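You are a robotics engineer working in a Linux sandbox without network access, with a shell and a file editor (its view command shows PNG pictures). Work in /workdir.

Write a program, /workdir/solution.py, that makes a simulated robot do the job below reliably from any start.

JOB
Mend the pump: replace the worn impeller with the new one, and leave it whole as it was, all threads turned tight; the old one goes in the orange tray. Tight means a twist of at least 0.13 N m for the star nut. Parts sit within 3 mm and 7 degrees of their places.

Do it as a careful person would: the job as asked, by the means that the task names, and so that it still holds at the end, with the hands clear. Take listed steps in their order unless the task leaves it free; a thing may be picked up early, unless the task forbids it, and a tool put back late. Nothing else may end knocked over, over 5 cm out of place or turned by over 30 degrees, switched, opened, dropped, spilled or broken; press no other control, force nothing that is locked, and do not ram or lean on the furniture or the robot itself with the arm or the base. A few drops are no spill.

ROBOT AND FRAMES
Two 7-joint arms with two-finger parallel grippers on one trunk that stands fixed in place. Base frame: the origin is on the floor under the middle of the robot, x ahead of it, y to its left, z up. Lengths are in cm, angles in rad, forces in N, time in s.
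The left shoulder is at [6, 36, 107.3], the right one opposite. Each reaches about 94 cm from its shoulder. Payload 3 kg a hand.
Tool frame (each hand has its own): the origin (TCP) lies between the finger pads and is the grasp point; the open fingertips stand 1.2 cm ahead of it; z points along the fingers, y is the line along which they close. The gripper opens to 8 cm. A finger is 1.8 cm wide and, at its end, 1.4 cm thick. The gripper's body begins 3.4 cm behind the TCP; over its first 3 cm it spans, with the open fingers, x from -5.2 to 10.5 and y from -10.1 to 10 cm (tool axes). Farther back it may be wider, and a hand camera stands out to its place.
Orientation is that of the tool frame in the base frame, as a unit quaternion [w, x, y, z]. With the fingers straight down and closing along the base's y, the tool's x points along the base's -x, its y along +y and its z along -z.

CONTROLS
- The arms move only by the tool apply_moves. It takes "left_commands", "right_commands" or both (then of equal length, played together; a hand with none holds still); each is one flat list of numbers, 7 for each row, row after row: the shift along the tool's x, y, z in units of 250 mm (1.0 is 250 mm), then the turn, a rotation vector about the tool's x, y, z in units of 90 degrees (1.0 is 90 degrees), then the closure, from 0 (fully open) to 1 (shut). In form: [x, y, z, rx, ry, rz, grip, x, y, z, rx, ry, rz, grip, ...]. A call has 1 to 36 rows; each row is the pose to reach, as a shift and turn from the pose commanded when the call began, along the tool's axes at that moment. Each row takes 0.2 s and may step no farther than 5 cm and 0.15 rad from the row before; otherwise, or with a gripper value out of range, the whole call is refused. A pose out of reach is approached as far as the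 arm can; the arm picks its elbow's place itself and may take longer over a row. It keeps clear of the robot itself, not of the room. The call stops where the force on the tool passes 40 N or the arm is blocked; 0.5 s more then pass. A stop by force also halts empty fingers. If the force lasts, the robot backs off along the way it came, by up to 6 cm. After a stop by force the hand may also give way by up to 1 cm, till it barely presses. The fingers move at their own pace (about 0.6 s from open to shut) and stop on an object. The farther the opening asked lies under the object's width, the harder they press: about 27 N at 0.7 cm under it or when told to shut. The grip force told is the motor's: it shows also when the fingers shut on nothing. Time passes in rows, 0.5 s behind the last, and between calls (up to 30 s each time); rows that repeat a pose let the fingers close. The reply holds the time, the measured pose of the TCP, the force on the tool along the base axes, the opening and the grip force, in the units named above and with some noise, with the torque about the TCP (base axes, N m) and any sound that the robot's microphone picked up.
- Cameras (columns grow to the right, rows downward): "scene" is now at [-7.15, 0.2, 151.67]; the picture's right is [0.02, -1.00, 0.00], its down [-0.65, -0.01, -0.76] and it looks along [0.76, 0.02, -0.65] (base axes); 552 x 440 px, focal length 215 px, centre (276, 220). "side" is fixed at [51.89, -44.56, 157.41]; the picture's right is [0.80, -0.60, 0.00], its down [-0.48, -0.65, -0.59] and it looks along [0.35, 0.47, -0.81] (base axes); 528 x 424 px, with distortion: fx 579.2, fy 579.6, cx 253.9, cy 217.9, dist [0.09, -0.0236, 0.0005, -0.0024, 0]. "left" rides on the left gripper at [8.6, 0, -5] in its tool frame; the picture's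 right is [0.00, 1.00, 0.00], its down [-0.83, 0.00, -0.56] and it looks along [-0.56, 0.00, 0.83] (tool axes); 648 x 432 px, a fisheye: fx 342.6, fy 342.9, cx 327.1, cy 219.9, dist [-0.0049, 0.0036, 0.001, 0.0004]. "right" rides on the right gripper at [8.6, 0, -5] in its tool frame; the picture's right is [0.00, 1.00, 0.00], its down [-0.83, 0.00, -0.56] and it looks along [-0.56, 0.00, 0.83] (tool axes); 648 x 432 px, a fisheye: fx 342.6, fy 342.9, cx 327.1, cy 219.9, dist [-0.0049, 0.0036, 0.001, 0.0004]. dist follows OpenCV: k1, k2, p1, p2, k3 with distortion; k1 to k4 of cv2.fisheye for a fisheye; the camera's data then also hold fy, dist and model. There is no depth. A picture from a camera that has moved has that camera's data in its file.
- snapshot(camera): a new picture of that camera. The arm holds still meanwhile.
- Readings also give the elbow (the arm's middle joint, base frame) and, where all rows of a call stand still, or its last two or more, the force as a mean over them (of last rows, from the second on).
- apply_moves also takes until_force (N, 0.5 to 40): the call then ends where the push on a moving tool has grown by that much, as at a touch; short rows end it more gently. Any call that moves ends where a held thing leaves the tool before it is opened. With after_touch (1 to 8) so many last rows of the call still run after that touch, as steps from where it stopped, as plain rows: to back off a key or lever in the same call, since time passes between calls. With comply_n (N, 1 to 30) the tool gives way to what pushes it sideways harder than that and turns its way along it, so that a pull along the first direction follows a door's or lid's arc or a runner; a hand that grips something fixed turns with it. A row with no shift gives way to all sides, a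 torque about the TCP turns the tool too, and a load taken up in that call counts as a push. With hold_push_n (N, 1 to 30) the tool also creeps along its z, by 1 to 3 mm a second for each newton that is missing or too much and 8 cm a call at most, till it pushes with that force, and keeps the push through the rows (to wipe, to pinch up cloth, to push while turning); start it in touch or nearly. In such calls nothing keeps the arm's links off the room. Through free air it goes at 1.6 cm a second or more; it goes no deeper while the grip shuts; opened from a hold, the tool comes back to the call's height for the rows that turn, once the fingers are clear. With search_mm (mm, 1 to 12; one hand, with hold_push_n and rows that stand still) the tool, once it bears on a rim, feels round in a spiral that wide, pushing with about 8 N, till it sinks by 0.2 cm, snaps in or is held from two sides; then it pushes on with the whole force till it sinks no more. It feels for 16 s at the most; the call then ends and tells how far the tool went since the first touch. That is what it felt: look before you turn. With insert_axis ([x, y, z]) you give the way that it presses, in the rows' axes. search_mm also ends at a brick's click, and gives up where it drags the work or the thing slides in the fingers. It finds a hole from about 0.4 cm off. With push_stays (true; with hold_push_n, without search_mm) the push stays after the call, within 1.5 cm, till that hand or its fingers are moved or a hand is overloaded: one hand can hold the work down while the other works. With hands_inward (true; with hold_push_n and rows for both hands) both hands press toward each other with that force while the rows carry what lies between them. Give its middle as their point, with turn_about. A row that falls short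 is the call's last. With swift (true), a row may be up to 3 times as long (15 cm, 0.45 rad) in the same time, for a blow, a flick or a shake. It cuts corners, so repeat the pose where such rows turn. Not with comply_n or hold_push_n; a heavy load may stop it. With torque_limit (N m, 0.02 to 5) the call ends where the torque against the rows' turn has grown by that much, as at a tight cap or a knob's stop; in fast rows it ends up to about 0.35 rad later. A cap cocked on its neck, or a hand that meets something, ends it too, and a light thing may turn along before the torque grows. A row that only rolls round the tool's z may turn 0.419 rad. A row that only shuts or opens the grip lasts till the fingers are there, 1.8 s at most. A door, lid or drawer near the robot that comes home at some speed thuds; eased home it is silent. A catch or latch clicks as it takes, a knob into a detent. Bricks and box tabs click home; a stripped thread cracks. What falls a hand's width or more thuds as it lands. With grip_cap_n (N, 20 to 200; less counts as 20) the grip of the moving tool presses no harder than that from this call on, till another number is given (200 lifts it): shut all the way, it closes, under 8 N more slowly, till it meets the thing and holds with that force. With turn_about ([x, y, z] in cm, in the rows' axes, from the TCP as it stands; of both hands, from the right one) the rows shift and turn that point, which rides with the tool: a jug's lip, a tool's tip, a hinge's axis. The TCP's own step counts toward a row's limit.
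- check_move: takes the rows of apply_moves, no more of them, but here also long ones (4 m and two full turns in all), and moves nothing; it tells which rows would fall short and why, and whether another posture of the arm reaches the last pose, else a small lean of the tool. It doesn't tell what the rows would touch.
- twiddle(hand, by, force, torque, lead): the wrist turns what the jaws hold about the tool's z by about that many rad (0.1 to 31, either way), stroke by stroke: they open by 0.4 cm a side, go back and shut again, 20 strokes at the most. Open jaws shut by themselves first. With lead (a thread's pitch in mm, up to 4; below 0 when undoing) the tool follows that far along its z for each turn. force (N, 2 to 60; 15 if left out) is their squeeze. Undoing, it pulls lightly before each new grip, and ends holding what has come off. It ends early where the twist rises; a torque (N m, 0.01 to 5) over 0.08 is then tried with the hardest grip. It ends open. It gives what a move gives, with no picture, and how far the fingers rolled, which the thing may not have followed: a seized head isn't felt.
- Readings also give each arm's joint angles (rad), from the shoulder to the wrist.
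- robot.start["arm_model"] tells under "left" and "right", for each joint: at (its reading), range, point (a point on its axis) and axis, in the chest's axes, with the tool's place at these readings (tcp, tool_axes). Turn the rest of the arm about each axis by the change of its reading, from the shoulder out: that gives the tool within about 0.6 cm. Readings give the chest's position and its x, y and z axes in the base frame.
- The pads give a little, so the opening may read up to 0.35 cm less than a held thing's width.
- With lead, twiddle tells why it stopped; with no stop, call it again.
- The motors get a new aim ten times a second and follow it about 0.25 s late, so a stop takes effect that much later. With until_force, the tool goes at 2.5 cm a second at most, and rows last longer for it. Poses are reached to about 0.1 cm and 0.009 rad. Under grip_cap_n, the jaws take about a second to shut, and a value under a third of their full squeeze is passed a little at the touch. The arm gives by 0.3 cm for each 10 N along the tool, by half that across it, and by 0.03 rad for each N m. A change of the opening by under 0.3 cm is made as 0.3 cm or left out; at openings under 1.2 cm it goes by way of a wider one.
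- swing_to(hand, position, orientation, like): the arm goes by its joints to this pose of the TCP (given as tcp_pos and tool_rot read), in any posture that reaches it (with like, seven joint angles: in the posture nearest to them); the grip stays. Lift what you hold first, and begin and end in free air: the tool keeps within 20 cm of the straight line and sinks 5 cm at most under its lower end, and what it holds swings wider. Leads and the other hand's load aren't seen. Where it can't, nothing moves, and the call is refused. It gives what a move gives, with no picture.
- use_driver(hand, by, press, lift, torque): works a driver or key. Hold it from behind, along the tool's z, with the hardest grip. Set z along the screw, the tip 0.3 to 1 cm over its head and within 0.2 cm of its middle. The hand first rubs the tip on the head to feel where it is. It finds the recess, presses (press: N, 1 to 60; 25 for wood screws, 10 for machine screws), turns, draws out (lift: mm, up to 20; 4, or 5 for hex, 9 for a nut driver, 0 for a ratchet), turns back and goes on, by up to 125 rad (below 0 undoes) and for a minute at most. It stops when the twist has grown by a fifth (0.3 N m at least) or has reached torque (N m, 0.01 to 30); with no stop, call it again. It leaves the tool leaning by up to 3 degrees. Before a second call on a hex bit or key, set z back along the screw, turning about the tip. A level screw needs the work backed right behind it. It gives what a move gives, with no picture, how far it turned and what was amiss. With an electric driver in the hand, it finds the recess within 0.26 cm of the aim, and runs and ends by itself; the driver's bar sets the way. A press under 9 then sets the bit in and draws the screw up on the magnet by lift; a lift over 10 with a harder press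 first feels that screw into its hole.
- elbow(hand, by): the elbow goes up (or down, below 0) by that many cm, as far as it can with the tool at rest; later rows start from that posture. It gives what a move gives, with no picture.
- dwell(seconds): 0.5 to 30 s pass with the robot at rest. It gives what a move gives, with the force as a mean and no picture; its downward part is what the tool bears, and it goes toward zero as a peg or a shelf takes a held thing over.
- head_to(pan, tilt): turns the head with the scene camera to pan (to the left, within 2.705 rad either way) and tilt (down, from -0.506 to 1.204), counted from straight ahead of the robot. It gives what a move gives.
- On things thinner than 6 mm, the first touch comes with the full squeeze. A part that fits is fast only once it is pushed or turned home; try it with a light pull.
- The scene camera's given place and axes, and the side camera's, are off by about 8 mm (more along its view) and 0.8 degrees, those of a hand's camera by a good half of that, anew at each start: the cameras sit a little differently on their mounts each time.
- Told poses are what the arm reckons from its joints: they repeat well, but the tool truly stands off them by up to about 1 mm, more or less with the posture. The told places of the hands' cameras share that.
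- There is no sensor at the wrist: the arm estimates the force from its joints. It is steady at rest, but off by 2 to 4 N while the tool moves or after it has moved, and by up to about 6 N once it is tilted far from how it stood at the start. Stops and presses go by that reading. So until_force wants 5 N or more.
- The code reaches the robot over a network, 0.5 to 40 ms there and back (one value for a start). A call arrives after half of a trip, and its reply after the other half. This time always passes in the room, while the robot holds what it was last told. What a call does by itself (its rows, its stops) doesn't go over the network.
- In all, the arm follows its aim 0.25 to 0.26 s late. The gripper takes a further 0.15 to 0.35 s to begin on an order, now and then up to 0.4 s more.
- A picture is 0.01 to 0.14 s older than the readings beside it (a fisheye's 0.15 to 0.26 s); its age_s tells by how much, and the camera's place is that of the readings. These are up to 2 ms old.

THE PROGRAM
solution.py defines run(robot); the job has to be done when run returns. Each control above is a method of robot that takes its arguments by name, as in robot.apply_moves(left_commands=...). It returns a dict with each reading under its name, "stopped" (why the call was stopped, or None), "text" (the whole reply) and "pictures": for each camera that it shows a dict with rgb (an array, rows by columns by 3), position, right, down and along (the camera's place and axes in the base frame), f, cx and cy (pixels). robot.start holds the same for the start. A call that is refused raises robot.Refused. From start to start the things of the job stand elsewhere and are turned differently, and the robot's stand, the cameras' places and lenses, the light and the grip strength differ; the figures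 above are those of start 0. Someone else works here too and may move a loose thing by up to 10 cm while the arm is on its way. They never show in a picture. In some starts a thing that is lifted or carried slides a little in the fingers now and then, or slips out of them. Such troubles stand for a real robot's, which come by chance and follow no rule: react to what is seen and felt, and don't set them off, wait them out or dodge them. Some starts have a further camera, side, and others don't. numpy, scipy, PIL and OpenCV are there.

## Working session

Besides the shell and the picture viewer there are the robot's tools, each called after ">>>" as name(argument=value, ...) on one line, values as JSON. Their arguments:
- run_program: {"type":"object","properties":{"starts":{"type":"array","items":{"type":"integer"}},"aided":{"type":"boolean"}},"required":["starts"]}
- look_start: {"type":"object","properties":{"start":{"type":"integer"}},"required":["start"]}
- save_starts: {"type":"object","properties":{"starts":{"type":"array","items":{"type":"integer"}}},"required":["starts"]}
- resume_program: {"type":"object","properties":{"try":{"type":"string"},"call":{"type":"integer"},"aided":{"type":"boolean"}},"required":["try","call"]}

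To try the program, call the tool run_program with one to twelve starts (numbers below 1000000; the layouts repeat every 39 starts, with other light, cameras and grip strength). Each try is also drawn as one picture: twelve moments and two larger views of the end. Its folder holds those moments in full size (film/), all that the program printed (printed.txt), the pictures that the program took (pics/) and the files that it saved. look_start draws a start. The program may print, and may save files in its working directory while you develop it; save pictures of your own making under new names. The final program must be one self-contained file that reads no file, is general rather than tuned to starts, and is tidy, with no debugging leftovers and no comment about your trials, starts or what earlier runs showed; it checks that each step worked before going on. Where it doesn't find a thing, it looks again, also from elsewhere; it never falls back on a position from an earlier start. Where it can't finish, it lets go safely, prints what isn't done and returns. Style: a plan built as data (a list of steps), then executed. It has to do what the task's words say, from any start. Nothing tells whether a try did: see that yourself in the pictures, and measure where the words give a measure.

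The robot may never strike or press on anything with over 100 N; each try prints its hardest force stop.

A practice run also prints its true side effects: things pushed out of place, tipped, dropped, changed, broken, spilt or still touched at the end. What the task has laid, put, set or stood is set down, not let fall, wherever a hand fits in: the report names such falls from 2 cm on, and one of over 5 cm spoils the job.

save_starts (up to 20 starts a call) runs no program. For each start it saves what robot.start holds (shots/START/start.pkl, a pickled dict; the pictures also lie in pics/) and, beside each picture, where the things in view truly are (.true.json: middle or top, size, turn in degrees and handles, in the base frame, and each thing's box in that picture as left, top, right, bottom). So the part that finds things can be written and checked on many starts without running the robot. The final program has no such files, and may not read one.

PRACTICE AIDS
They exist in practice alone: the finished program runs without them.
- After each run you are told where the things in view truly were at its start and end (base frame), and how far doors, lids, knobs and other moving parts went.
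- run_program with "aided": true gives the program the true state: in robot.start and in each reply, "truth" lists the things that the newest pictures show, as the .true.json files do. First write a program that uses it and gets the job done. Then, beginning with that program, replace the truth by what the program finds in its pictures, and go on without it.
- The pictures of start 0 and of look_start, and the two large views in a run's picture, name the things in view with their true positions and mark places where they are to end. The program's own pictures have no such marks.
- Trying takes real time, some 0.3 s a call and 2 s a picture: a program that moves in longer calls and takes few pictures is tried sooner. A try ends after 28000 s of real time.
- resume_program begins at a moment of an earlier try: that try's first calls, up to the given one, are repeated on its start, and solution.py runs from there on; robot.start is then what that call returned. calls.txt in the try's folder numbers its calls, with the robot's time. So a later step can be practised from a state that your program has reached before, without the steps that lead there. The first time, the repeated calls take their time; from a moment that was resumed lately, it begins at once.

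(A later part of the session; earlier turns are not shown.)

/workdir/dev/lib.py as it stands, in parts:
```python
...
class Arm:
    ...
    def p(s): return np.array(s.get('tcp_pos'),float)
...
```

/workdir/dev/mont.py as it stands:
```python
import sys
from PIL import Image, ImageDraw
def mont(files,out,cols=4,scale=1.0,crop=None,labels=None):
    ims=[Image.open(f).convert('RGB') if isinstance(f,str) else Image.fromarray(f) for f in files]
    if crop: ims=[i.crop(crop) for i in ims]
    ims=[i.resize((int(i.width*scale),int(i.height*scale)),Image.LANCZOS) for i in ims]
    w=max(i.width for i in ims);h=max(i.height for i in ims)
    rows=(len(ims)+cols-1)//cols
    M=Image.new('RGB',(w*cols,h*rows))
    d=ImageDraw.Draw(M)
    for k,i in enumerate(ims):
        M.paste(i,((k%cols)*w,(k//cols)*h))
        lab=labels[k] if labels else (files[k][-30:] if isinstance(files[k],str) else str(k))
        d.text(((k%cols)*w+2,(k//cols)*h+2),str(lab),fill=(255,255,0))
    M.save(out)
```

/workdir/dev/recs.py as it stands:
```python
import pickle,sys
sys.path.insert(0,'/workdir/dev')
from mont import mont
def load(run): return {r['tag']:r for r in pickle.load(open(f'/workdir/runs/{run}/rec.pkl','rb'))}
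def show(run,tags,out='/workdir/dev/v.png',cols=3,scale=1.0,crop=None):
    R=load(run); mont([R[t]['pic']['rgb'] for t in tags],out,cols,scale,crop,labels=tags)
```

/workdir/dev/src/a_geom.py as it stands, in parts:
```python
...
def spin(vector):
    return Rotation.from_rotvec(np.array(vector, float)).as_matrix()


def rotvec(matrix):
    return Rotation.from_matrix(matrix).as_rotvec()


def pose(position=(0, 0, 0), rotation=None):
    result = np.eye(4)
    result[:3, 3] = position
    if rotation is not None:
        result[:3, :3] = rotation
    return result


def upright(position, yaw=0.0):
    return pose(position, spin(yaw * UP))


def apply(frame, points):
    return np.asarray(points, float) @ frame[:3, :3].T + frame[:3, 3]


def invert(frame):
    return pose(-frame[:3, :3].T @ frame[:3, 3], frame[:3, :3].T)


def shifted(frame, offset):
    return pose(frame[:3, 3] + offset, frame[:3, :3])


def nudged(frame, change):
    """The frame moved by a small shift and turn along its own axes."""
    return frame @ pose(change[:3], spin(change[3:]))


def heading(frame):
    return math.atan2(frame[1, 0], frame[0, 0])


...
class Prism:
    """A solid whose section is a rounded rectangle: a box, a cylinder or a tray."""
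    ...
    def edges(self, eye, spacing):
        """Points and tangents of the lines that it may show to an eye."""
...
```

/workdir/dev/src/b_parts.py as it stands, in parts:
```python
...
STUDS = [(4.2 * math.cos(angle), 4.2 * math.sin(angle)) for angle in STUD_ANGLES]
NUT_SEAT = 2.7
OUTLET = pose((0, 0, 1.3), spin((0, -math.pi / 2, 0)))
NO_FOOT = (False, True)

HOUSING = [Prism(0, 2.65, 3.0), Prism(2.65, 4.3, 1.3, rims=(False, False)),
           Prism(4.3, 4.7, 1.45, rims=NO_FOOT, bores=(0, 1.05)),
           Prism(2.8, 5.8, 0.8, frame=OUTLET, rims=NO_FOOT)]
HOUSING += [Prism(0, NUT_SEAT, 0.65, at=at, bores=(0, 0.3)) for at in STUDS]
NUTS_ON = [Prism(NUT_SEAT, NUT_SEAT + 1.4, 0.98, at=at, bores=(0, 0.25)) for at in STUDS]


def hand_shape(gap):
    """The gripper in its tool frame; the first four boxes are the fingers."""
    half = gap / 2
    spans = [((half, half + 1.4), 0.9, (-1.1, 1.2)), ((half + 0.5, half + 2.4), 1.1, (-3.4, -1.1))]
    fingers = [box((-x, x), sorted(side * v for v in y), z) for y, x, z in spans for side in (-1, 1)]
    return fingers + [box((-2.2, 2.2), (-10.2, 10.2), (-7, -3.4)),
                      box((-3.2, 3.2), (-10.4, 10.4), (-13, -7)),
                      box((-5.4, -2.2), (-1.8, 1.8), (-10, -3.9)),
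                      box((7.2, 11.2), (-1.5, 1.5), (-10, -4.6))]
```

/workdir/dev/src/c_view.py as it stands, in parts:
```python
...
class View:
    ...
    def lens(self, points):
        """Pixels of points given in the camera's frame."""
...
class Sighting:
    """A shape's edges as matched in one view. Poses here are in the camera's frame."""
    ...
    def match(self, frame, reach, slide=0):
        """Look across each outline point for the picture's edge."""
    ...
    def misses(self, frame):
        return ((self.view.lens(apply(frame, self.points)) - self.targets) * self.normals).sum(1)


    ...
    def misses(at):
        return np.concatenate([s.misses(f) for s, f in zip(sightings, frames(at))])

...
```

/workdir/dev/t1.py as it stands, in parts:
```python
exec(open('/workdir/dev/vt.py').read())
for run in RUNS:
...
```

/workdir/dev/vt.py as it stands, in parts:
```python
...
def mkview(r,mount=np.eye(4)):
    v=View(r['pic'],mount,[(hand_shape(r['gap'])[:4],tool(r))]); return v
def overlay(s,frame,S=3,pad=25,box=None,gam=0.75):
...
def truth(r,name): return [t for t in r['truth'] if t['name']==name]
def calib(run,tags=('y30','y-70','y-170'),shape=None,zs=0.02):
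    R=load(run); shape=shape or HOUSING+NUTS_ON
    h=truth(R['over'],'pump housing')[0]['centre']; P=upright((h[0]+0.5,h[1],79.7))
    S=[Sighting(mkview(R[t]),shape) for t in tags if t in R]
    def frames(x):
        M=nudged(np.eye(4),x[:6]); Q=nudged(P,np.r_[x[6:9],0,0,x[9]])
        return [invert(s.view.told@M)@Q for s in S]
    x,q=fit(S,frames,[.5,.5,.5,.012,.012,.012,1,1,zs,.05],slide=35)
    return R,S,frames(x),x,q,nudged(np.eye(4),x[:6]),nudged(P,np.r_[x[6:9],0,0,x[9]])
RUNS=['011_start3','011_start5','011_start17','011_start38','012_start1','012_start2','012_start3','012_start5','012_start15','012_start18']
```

View /workdir/dev/v.png

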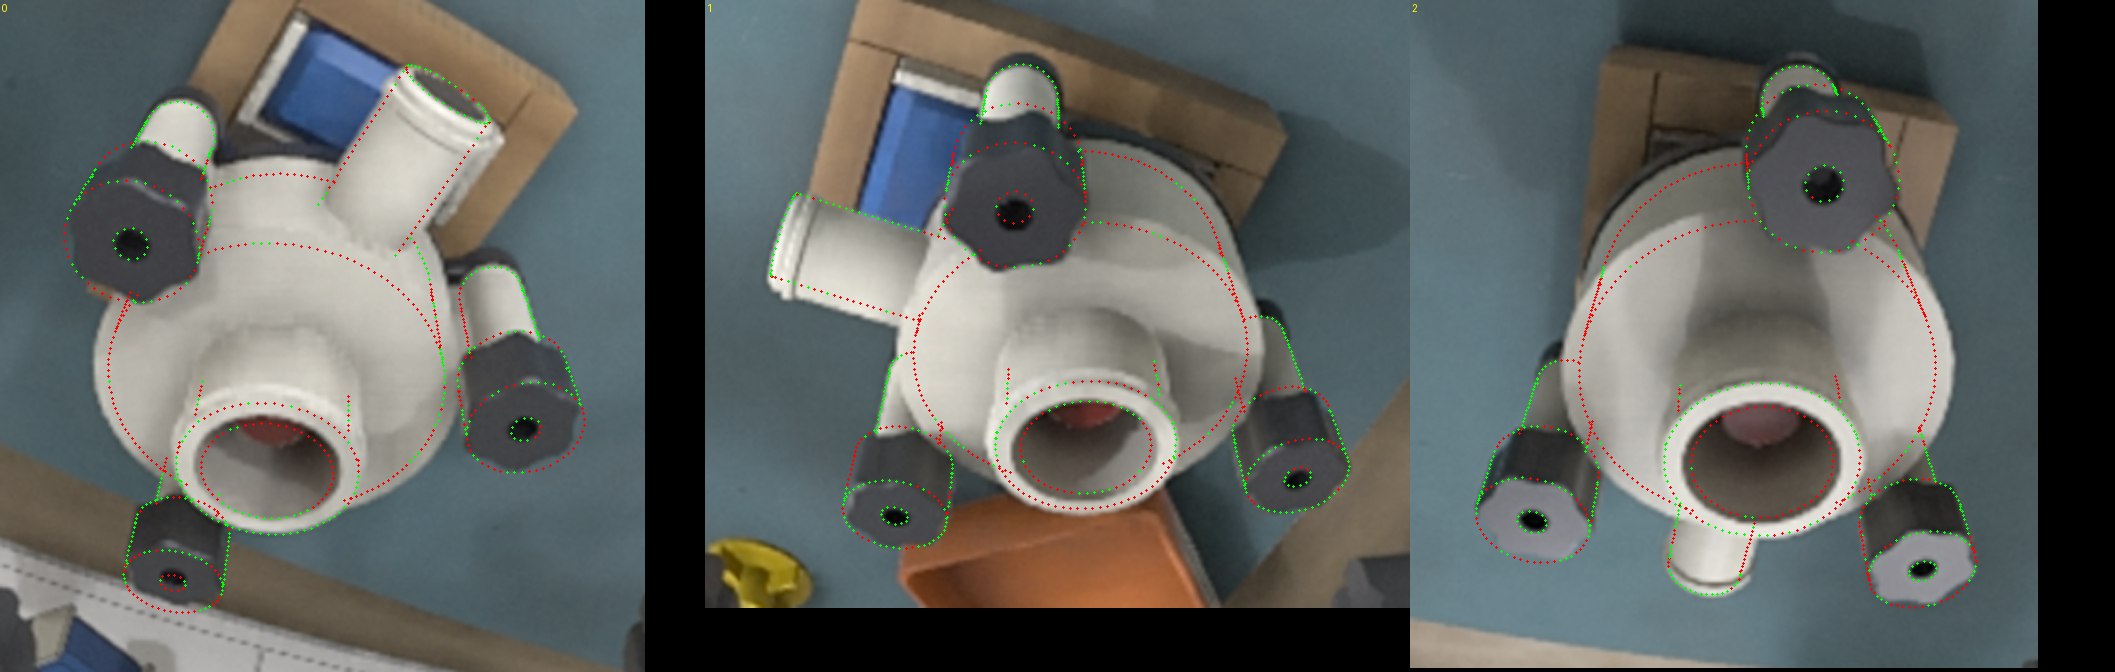

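```bash
cd /workdir; cat > dev/t2.py <<'EOF'
exec(open('/workdir/dev/vt.py').read())
from scipy.spatial import cKDTree
D=dict(br=3.25,bh=2.65,ir=1.35,tr=1.4,top=4.7,bore=1.15,lr=1.5,l0=4.2,l1=4.45,orad=0.9,oz=1.35,ol=5.8,ob=0.75,sr=4.2,sa=125/50,bo=0.65,seat=2.7,nr=0.98,nh=1.4,nb=0.25)
def shape(D):
    g=type('g',(),D); st=[(g.sr*math.cos(a),g.sr*math.sin(a)) for a in (radians(-g.sa*50),radians(g.sa*50),0)]
    O=pose((0,0,g.oz),spin((0,-math.pi/2,0)))
    return [Prism(0,g.bh,g.br),Prism(g.bh,g.l0,g.ir,rims=(False,False)),Prism(g.l0,g.l1,g.lr,drawn=False),Prism(g.l1,g.top,g.tr,rims=NO_FOOT,bores=(0,g.bore)),
      Prism(3.0,g.ol-0.5,g.orad,frame=O,rims=(False,False)),Prism(g.ol-0.5,g.ol,g.orad,frame=O,rims=(False,False),bores=(0,g.ob))]+[Prism(0,g.seat,g.bo,at=a,rims=(True,False)) for a in st]+[Prism(g.seat,g.seat+g.nh,g.nr,at=a,bores=(0,g.nb)) for a in st]
keys=[k for k in D if k not in('l0','l1','lr')]
data=[]
for run in RUNS:
    R,S,F,x,q,M,P=calib(run,('y30','y50','y-60','y-70','y-170'),shape(D))
    h=truth(R['over'],'pump housing')[0]['centre']; P0=upright((h[0]+0.5,h[1],79.7))
    tags=[t for t in ('over','y30','y50','y-60','y-70','y-170','tilt','nut0 above') if t in R]
    data.append(dict(run=run,x=x,P0=P0,tags=tags,S=[Sighting(mkview(R[t],M),shape(D)) for t in tags]))
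def frames(d,x):
    M=nudged(np.eye(4),x[:6]); Q=nudged(d['P0'],np.r_[x[6:9],0,0,x[9]])
    return [invert(s.view.told@M)@Q for s in d['S']]
nk=len(keys); sp=np.array([.5,.5,.5,.012,.012,.012,1,1,.02,.05])
for it in range(6):
    reach=(4,3,3,2,2,2)[it]; sh=shape(D); shp=[shape({**D,k:D[k]+0.01}) for k in keys]
    N=nk+10*len(data); H=np.zeros((N,N)); b=np.zeros(N); qs=[]
    for j,d in enumerate(data):
        F=frames(d,d['x']); Fp=[frames(d,d['x']+1e-4*u) for u in np.eye(10)]
        for i,(s,f) in enumerate(zip(d['S'],F)):
            s.shape=sh; s.match(f,reach); r=s.misses(f); eye=invert(f)[:3,3]
            J=np.zeros((len(r),N))
            for k in range(10): J[:,nk+10*j+k]=(s.misses(Fp[k][i])-r)/1e-4
            for k,s2 in enumerate(shp):
                pts,tg=map(np.vstack,zip(*[p.edges(eye,0.03) for p in s2 if p.drawn])); idx=cKDTree(pts).query(s.points)[1]
                dlt=pts[idx]-s.points; dlt-=tg[idx]*(dlt*tg[idx]).sum(1,keepdims=True); dlt[np.linalg.norm(dlt,axis=1)>0.02]=0
                J[:,k]=((s.view.lens(apply(f,s.points+dlt))-s.view.lens(apply(f,s.points)))*s.normals).sum(1)/0.01
            w=0.3*s.weights/(1+(r/(reach/2))**2)**2
            H+=J.T*w@J; b+=J.T*w@r; qs.append(np.mean((np.abs(r)<1.2)&(s.weights>0)))
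        sl=slice(nk+10*j,nk+10*j+10); H[sl,sl]+=np.diag(sp**-2.); b[sl]+=d['x']/sp**2
    H[:nk,:nk]+=np.eye(nk)*100
    dx=-np.linalg.solve(H,b)
    for k,key in enumerate(keys): D[key]+=dx[k]
    for j,d in enumerate(data): d['x']=d['x']+dx[nk+10*j:nk+10*j+10]
    print(it,round(np.mean(qs),3),{k:round(float(v),3) for k,v in D.items()})
for d in data:
    x=d['x']; print(d['run'],np.round(x[:3],2),np.round(np.degrees(x[3:6]),2),np.round(x[6:9],2),round(np.degrees(x[9]),2),[ (t,round(np.mean((np.abs(s.misses(f))<1.2)&(s.weights>0)),2)) for t,s,f in zip(d['tags'],d['S'],frames(d,x))])
d=data[-1]; mont([overlay(s,f,3) for s,f in zip(d['S'],frames(d,d['x']))][1:],'/workdir/dev/v.png',2)
pickle.dump({d['run']:d['x'] for d in data},open('/workdir/dev/cal.pkl','wb'))
EOF
time python dev/t2.py
```

```text
0 0.531 {'br': 3.274, 'bh': 2.686, 'ir': 1.385, 'tr': 1.437, 'top': 4.72, 'bore': 1.162, 'lr': 1.5, 'l0': 4.2, 'l1': 4.45, 'orad': 0.902, 'oz': 1.395, 'ol': 5.795, 'ob': 0.741, 'sr': 4.203, 'sa': 2.5, 'bo': 0.647, 'seat': 2.737, 'nr': 0.975, 'nh': 1.367, 'nb': 0.239}
1 0.618 {'br': 3.286, 'bh': 2.702, 'ir': 1.407, 'tr': 1.463, 'top': 4.726, 'bore': 1.168, 'lr': 1.5, 'l0': 4.2, 'l1': 4.45, 'orad': 0.903, 'oz': 1.412, 'ol': 5.799, 'ob': 0.735, 'sr': 4.206, 'sa': 2.499, 'bo': 0.647, 'seat': 2.755, 'nr': 0.974, 'nh': 1.35, 'nb': 0.238}
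2 0.662 {'br': 3.295, 'bh': 2.714, 'ir': 1.429, 'tr': 1.481, 'top': 4.731, 'bore': 1.173, 'lr': 1.5, 'l0': 4.2, 'l1': 4.45, 'orad': 0.905, 'oz': 1.423, 'ol': 5.806, 'ob': 0.722, 'sr': 4.209, 'sa': 2.499, 'bo': 0.649, 'seat': 2.77, 'nr': 0.975, 'nh': 1.336, 'nb': 0.239}
3 0.694 {'br': 3.299, 'bh': 2.718, 'ir': 1.437, 'tr': 1.487, 'top': 4.734, 'bore': 1.175, 'lr': 1.5, 'l0': 4.2, 'l1': 4.45, 'orad': 0.906, 'oz': 1.427, 'ol': 5.811, 'ob': 0.701, 'sr': 4.21, 'sa': 2.499, 'bo': 0.652, 'seat': 2.78, 'nr': 0.976, 'nh': 1.327, 'nb': 0.241}
4 0.706 {'br': 3.302, 'bh': 2.72, 'ir': 1.446, 'tr': 1.492, 'top': 4.735, 'bore': 1.177, 'lr': 1.5, 'l0': 4.2, 'l1': 4.45, 'orad': 0.906, 'oz': 1.429, 'ol': 5.815, 'ob': 0.685, 'sr': 4.21, 'sa': 2.498, 'bo': 0.654, 'seat': 2.788, 'nr': 0.977, 'nh': 1.32, 'nb': 0.242}
5 0.716 {'br': 3.304, 'bh': 2.721, 'ir': 1.456, 'tr': 1.495, 'top': 4.735, 'bore': 1.178, 'lr': 1.5, 'l0': 4.2, 'l1': 4.45, 'orad': 0.906, 'oz': 1.431, 'ol': 5.818, 'ob': 0.677, 'sr': 4.21, 'sa': 2.498, 'bo': 0.656, 'seat': 2.793, 'nr': 0.978, 'nh': 1.315, 'nb': 0.242}
011_start3 [-0.13  0.01 -0.44] [-0.3   0.76 -1.01] [ 0.07 -0.05  0.  ] 1.47 [('over', np.float64(0.87)), ('y50', np.float64(0.76)), ('y-60', np.float64(0.81)), ('y-170', np.float64(0.82)), ('tilt', np.float64(0.76))]
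011_start5 [ 0.22 -0.23  0.67] [ 0.39 -0.15 -0.32] [0.04 0.1  0.01] 0.33 [('over', np.float64(0.78)), ('y50', np.float64(0.74)), ('y-60', np.float64(0.77)), ('y-170', np.float64(0.78)), ('tilt', np.float64(0.76))]
011_start17 [-0.08  0.11  0.12] [ 0.54  0.63 -0.39] [-0.06  0.02 -0.02] 0.72 [('over', np.float64(0.84)), ('y50', np.float64(0.73)), ('y-60', np.float64(0.78)), ('y-170', np.float64(0.7)), ('tilt', np.float64(0.75))]
011_start38 [ 0.1  -0.32  0.3 ] [-0.05 -0.43  0.51] [-0.12  0.04  0.03] -0.25 [('over', np.float64(0.86)), ('y50', np.float64(0.62)), ('y-60', np.float64(0.78)), ('y-170', np.float64(0.47)), ('tilt', np.float64(0.43))]
012_start1 [ 0.39 -0.15 -0.36] [ 0.31 -0.27 -0.32] [-0.1  -0.02 -0.  ] -0.04 [('over', np.float64(0.89)), ('y30', np.float64(0.75)), ('y-70', np.float64(0.78)), ('y-170', np.float64(0.82)), ('nut0 above', np.float64(0.75))]
012_start2 [ 0.49 -0.18  0.29] [0.79 0.15 0.94] [0.02 0.1  0.  ] -0.5 [('over', np.float64(0.87)), ('y30', np.float64(0.64)), ('y-70', np.float64(0.55)), ('y-170', np.float64(0.81)), ('nut0 above', np.float64(0.71))]
012_start3 [-0.05 -0.02 -0.44] [-0.46  0.51 -0.37] [ 0.03 -0.05 -0.  ] 0.65 [('over', np.float64(0.88)), ('y30', np.float64(0.79)), ('y-70', np.float64(0.7)), ('y-170', np.float64(0.82)), ('nut0 above', np.float64(0.68))]
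012_start5 [ 0.22 -0.21  0.43] [ 0.66 -0.06 -0.75] [0.11 0.09 0.  ] 0.43 [('over', np.float64(0.4)), ('y30', np.float64(0.44)), ('y-70', np.float64(0.42)), ('y-170', np.float64(0.48)), ('nut0 above', np.float64(0.36))]
012_start15 [ 0.84 -0.04 -0.26] [ 0.09 -0.17  0.12] [ 0.03 -0.04 -0.  ] -0.3 [('over', np.float64(0.85)), ('y30', np.float64(0.72)), ('y-70', np.float64(0.74)), ('y-170', np.float64(0.81)), ('nut0 above', np.float64(0.72))]
012_start18 [ 0.18 -0.35 -0.32] [-0.09 -0.12 -0.58] [ 0.04  0.01 -0.  ] 0.62 [('over', np.float64(0.86)), ('y30', np.float64(0.77)), ('y-70', np.float64(0.54)), ('y-170', np.float64(0.82)), ('nut0 above', np.float64(0.76))]
real	1m5.878s
user	1m34.579s
sys	0m0.966s
```

View /workdir/dev/v.png

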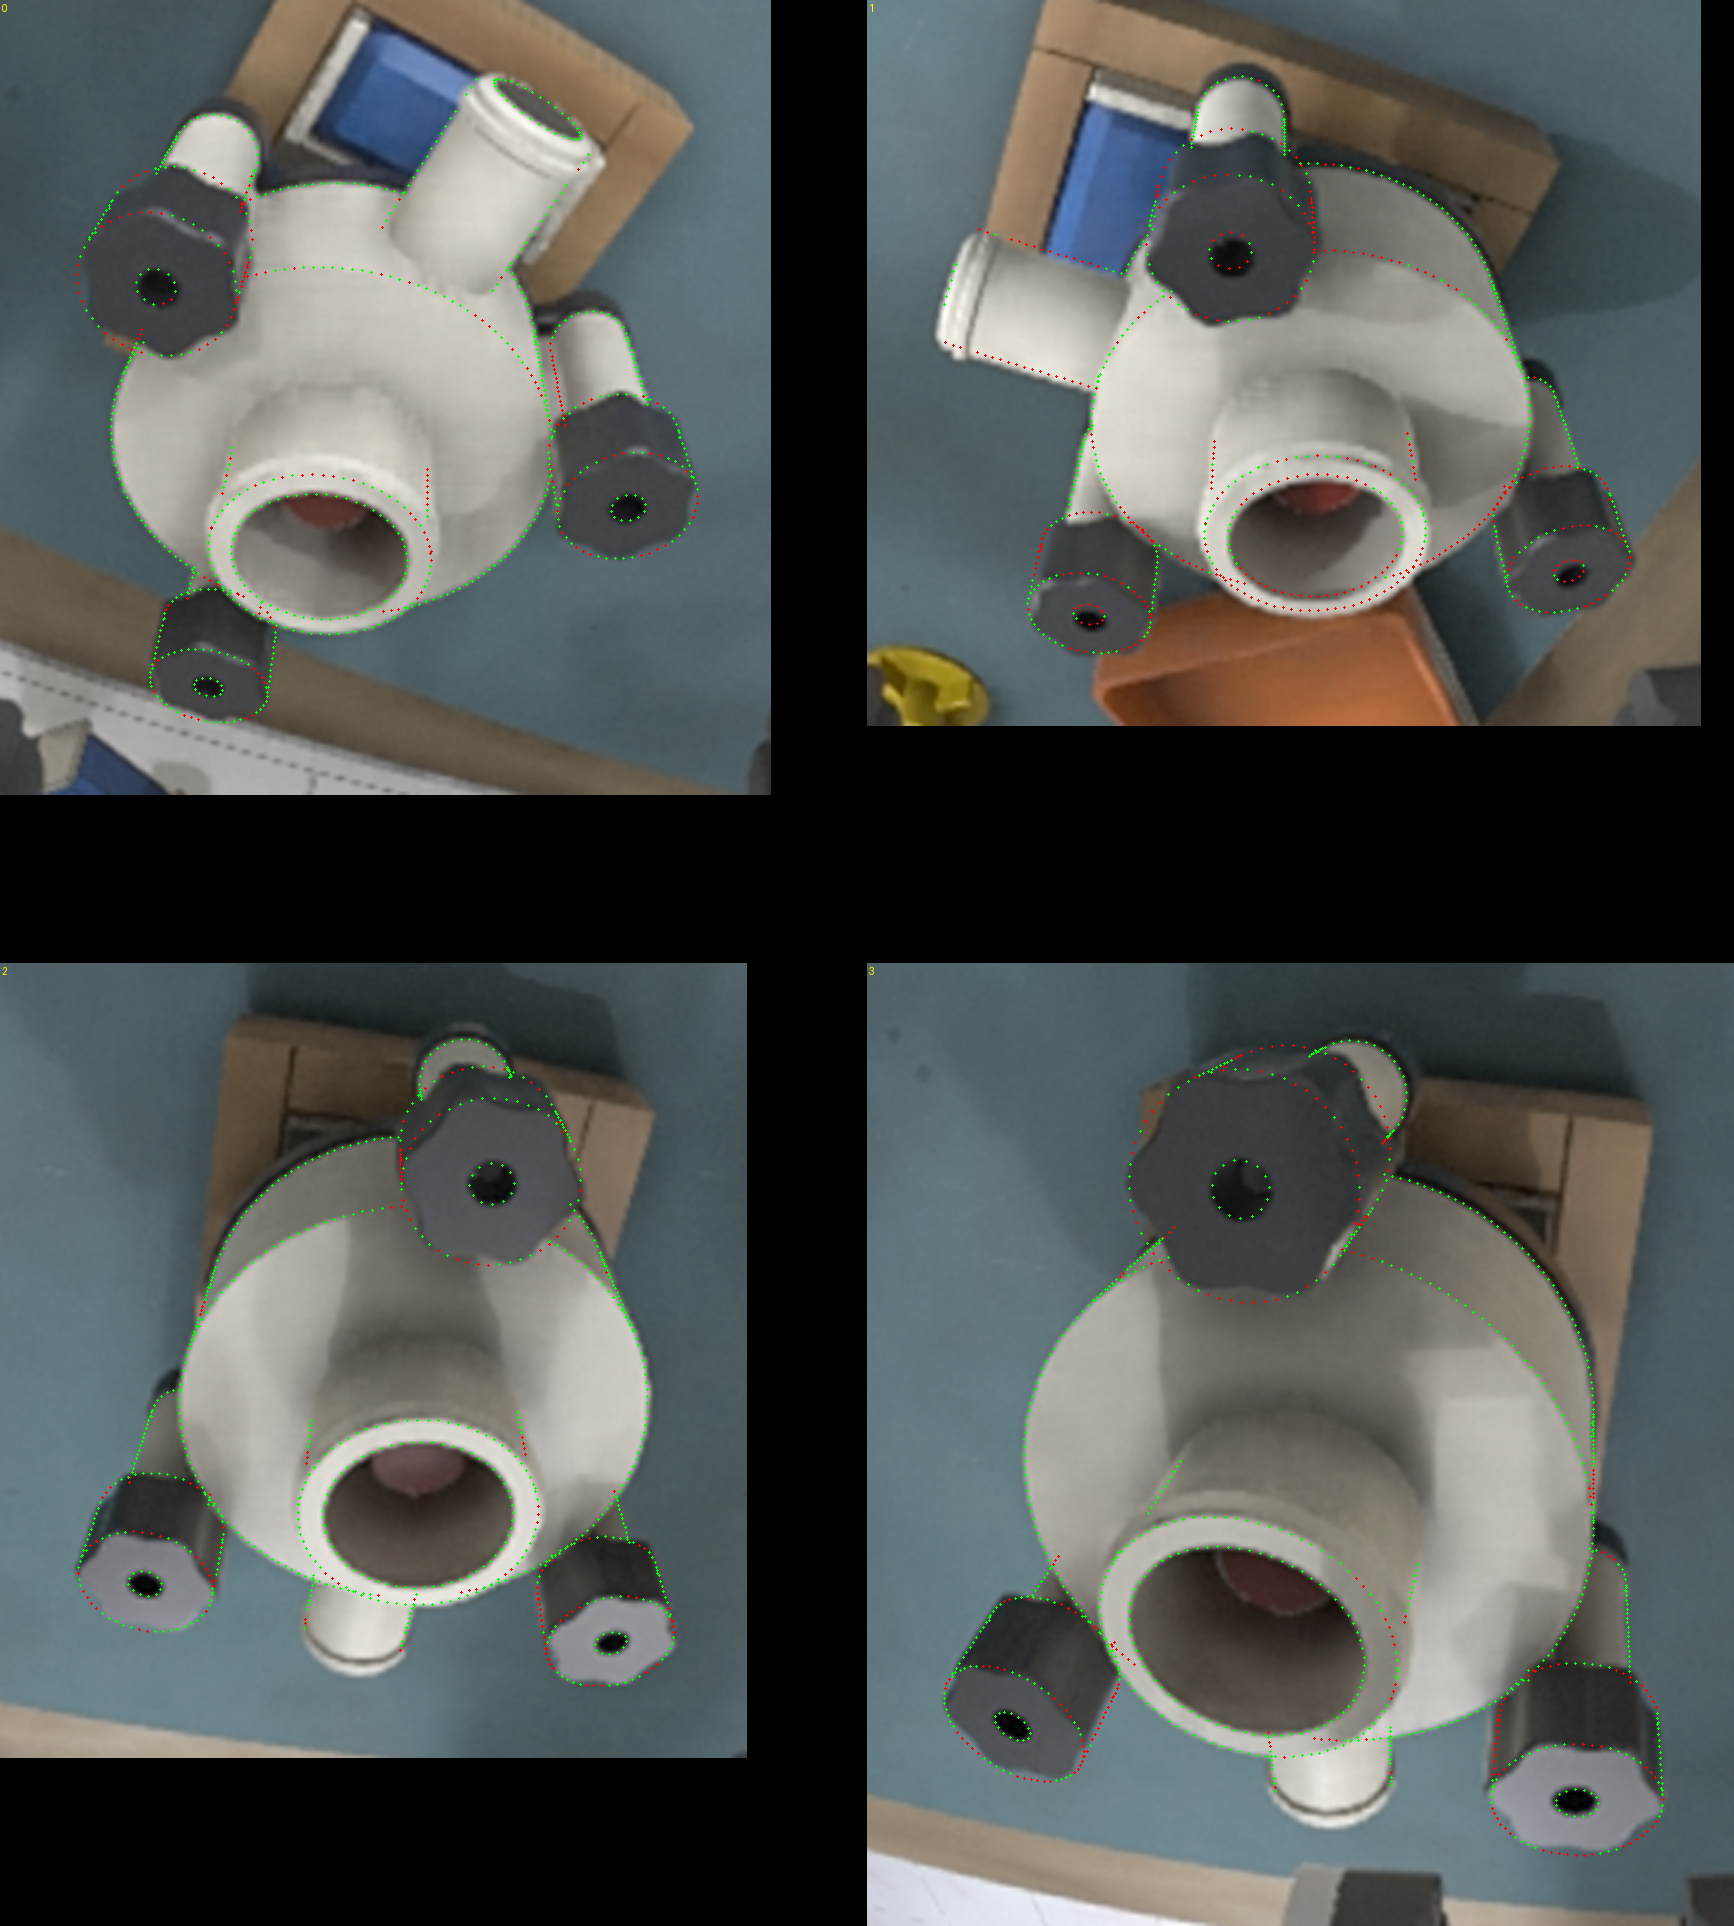

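```bash
cd /workdir; python - <<'EOF'
import re
s=open('dev/src/b_parts.py').read()
a=s.index('NUT_SEAT = '); b=s.index('def hand_shape')
s=s[:a]+'''NUT_SEAT = 2.7
OUTLET = pose((0, 0, 1.4), spin((0, -math.pi / 2, 0)))
TOP_RIM, NO_RIMS = (False, True), (False, False)

HOUSING = [Prism(0, 2.7, 3.3), Prism(2.7, 4.7, 1.48, rims=TOP_RIM, bores=(0, 1.17)),
           Prism(3.0, 5.8, 0.9, frame=OUTLET, rims=NO_RIMS, bores=(0, 0.7))]
HOUSING += [Prism(0, NUT_SEAT, 0.65, at=at, bores=(0.3, 0.3)) for at in STUDS]
NUT = [Prism(0, 1.4, 0.97, bores=(0.24, 0.24))]
KEEPER = [Prism(0, 1.4, 0.7, bores=(0.3, 0))]
IMPELLER = [Prism(0, 0.3, 2.2, bores=(0.32, 0)), Prism(0.3, 2.0, 0.8, rims=TOP_RIM, bores=(0, 0.32))]
NUTS_ON = [Prism(NUT_SEAT, NUT_SEAT + 1.4, 0.97, at=at, bores=(0, 0.24)) for at in STUDS]
MOTOR = [Prism(-0.5, 0, 3.3, rims=TOP_RIM, bores=(0, 2.5)), Prism(-0.1, 0, 2.7, rims=TOP_RIM), Prism(0, 2.6, 0.3, rims=TOP_RIM)]
MOTOR += [Prism(-0.5, 0, 0.8, at=at, rims=TOP_RIM) for at in STUDS]
MOTOR += [Prism(0, 3.6, 0.25, at=at, rims=TOP_RIM) for at in STUDS]
NEST = [Prism(-4.6, -2.6, half=(4.8, 4.3), at=(-3.0, 0), rims=TOP_RIM)]
TRAY = [Prism(0, 2.5, 0.8, half=(4.7, 3.7), bores=(0, 0.5))]


'''+s[b:]
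open('dev/src/b_parts.py','w').write(s)
s=open('dev/vt.py').read()
a=s.index('def calib'); b=s.index('RUNS=')
s=s[:a]+'''def calib(run,tags=('over','y30','y50','y-60','y-70','y-170','tilt'),zs=0.02):
    R=load(run); shape=HOUSING+NUTS_ON
    h=truth(R['over'],'pump housing')[0]['centre']; P=upright((h[0]+0.5,h[1],79.7)); M=np.eye(4)
    S=[Sighting(mkview(R[t]),shape) for t in tags if t in R]
    for slide in (35,8):
        def frames(x):
            m=nudged(M,x[:6]); Q=nudged(P,np.r_[x[6:9],0,0,x[9]])
            return [invert(s.view.told@m)@shifted(Q,sl) for s,sl in zip(S,x[10:].reshape(-1,3))]
        x,q=fit(S,frames,[.4,.4,.4,.01,.01,.01,1,1,zs,.05]+[0.03]*3*len(S),slide=slide); F=frames(x)
        M,P=nudged(M,x[:6]),nudged(P,np.r_[x[6:9],0,0,x[9]])
    return R,S,F,x,q,M,P
'''+s[b:]
open('dev/vt.py','w').write(s)
EOF
cat > dev/t1.py <<'EOF'
exec(open('/workdir/dev/vt.py').read())
C={}
for run in RUNS:
  for zs in (0.02,1.0):
    if zs==1 and run[:3]!='011': continue
    t=time.time()
    R,S,F,x,q,M,P=calib(run,zs=zs)
    if zs<1: C[run]=(M,P)
    print(run,np.round(M[:3,3],2),np.round(np.degrees(rotvec(M[:3,:3])),2),np.round(P[:3,3],2),round(np.degrees(heading(P)),2),np.round(q,2),'slack %.3f'%np.abs(x[10:]).max(),'%.1fs'%(time.time()-t))
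pickle.dump(C,open('/workdir/dev/cal.pkl','wb'))
EOF
python dev/t1.py
cat > dev/t3.py <<'EOF'
exec(open('/workdir/dev/vt.py').read())
C=pickle.load(open('/workdir/dev/cal.pkl','rb'))
def show(r,M,shape,P,S=3,pad=20):
    v=mkview(r,M); s=Sighting(v,shape); f=invert(v.camera)@P; s.match(f,2); return overlay(s,f,S,pad)
R=load('012_start18'); M,P=C['012_start18']
tr=truth(R['bare0'],'orange tray')[0]; print(tr)
ni=truth(R['y-170'],'new impeller'); print(ni)
ims=[show(R['bare0'],M,MOTOR+NEST,P),show(R['bare-80'],M,MOTOR+NEST,P),show(R['no keeper'],M,IMPELLER,P,5),show(R['open0'],M,KEEPER,P@pose((0,0,2)),6),show(R['bare-160'],M,MOTOR+NEST,P),show(R['bare0'],M,TRAY,upright((*tr['centre'][:2],75.1),radians(tr['yaw'])))]
mont(ims,'/workdir/dev/v.png',3)
EOF
python dev/t3.py
```

```text
011_start3 [-0.1  -0.   -0.39] [-0.29  0.59 -0.37] [82.06 10.94 79.7 ] 0.72 [0.87 0.79 0.82 0.81 0.8 ] slack 0.034 5.2s
011_start3 [-0.1   0.02 -0.42] [-0.28  0.61 -0.39] [82.06 10.94 79.74] 0.75 [0.87 0.79 0.82 0.81 0.8 ] slack 0.031 5.4s
011_start5 [ 0.22 -0.26  0.76] [ 0.39 -0.18 -0.22] [82.03 21.1  79.71] 0.22 [0.79 0.74 0.79 0.77 0.75] slack 0.024 4.9s
011_start5 [ 0.21 -0.2   0.69] [ 0.42 -0.13 -0.29] [82.03 21.11 79.79] 0.3 [0.79 0.74 0.79 0.76 0.75] slack 0.024 5.4s
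011_start17 [-0.03  0.08  0.16] [0.48 0.45 0.07] [81.95 11.   79.7 ] 0.26 [0.84 0.72 0.79 0.76 0.77] slack 0.048 4.8s
011_start17 [-0.04  0.09  0.16] [0.48 0.45 0.07] [81.95 11.   79.71] 0.26 [0.84 0.72 0.79 0.76 0.77] slack 0.048 3.4s
011_start38 [ 0.09 -0.37  0.35] [-0.1  -0.35  0.5 ] [76.87 21.06 79.72] -0.14 [0.88 0.77 0.81 0.78 0.77] slack 0.073 3.9s
011_start38 [ 0.06 -0.23  0.2 ] [-0.04 -0.23  0.37] [76.87 21.08 79.92] 0.05 [0.88 0.77 0.82 0.78 0.77] slack 0.073 4.9s
012_start1 [ 0.39 -0.17 -0.33] [ 0.27 -0.25 -0.4 ] [76.91 15.99 79.7 ] 0.07 [0.88 0.76 0.8  0.82] slack 0.030 3.5s
012_start2 [ 0.38 -0.23  0.34] [0.69 0.55 0.01] [77.05 11.11 79.7 ] 0.61 [0.88 0.76 0.77 0.83] slack 0.067 3.3s
012_start3 [ 0.02 -0.05 -0.37] [-0.51  0.26  0.2 ] [82.02 10.94 79.7 ] 0.01 [0.9  0.79 0.78 0.83] slack 0.031 3.5s
012_start5 [ 0.28 -0.27  0.77] [ 0.28 -0.31 -0.04] [82.04 21.11 79.7 ] 0.04 [0.79 0.72 0.75 0.79] slack 0.049 2.7s
012_start15 [ 0.77 -0.09 -0.24] [ 0.01  0.06 -0.25] [77.03 15.97 79.7 ] 0.16 [0.84 0.76 0.77 0.8 ] slack 0.022 2.6s
012_start18 [ 0.21 -0.4  -0.24] [-0.19 -0.22 -0.11] [77.04  1.   79.7 ] 0.18 [0.89 0.76 0.81 0.81] slack 0.052 3.5s
{'name': 'orange tray', 'centre': [83.0, -14.0, 76.3], 'size': [11.0, 9.0, 2.5], 'yaw': 132.0, 'tilt': 0, 'foot_top_z': [75.1, 77.6]}
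[{'name': 'new impeller', 'centre': [71.6, -18.8, 76.1], 'size': [4.4, 4.4, 2.0], 'yaw': -134.0, 'tilt': 0, 'foot_top_z': [75.1, 77.1]}]
```

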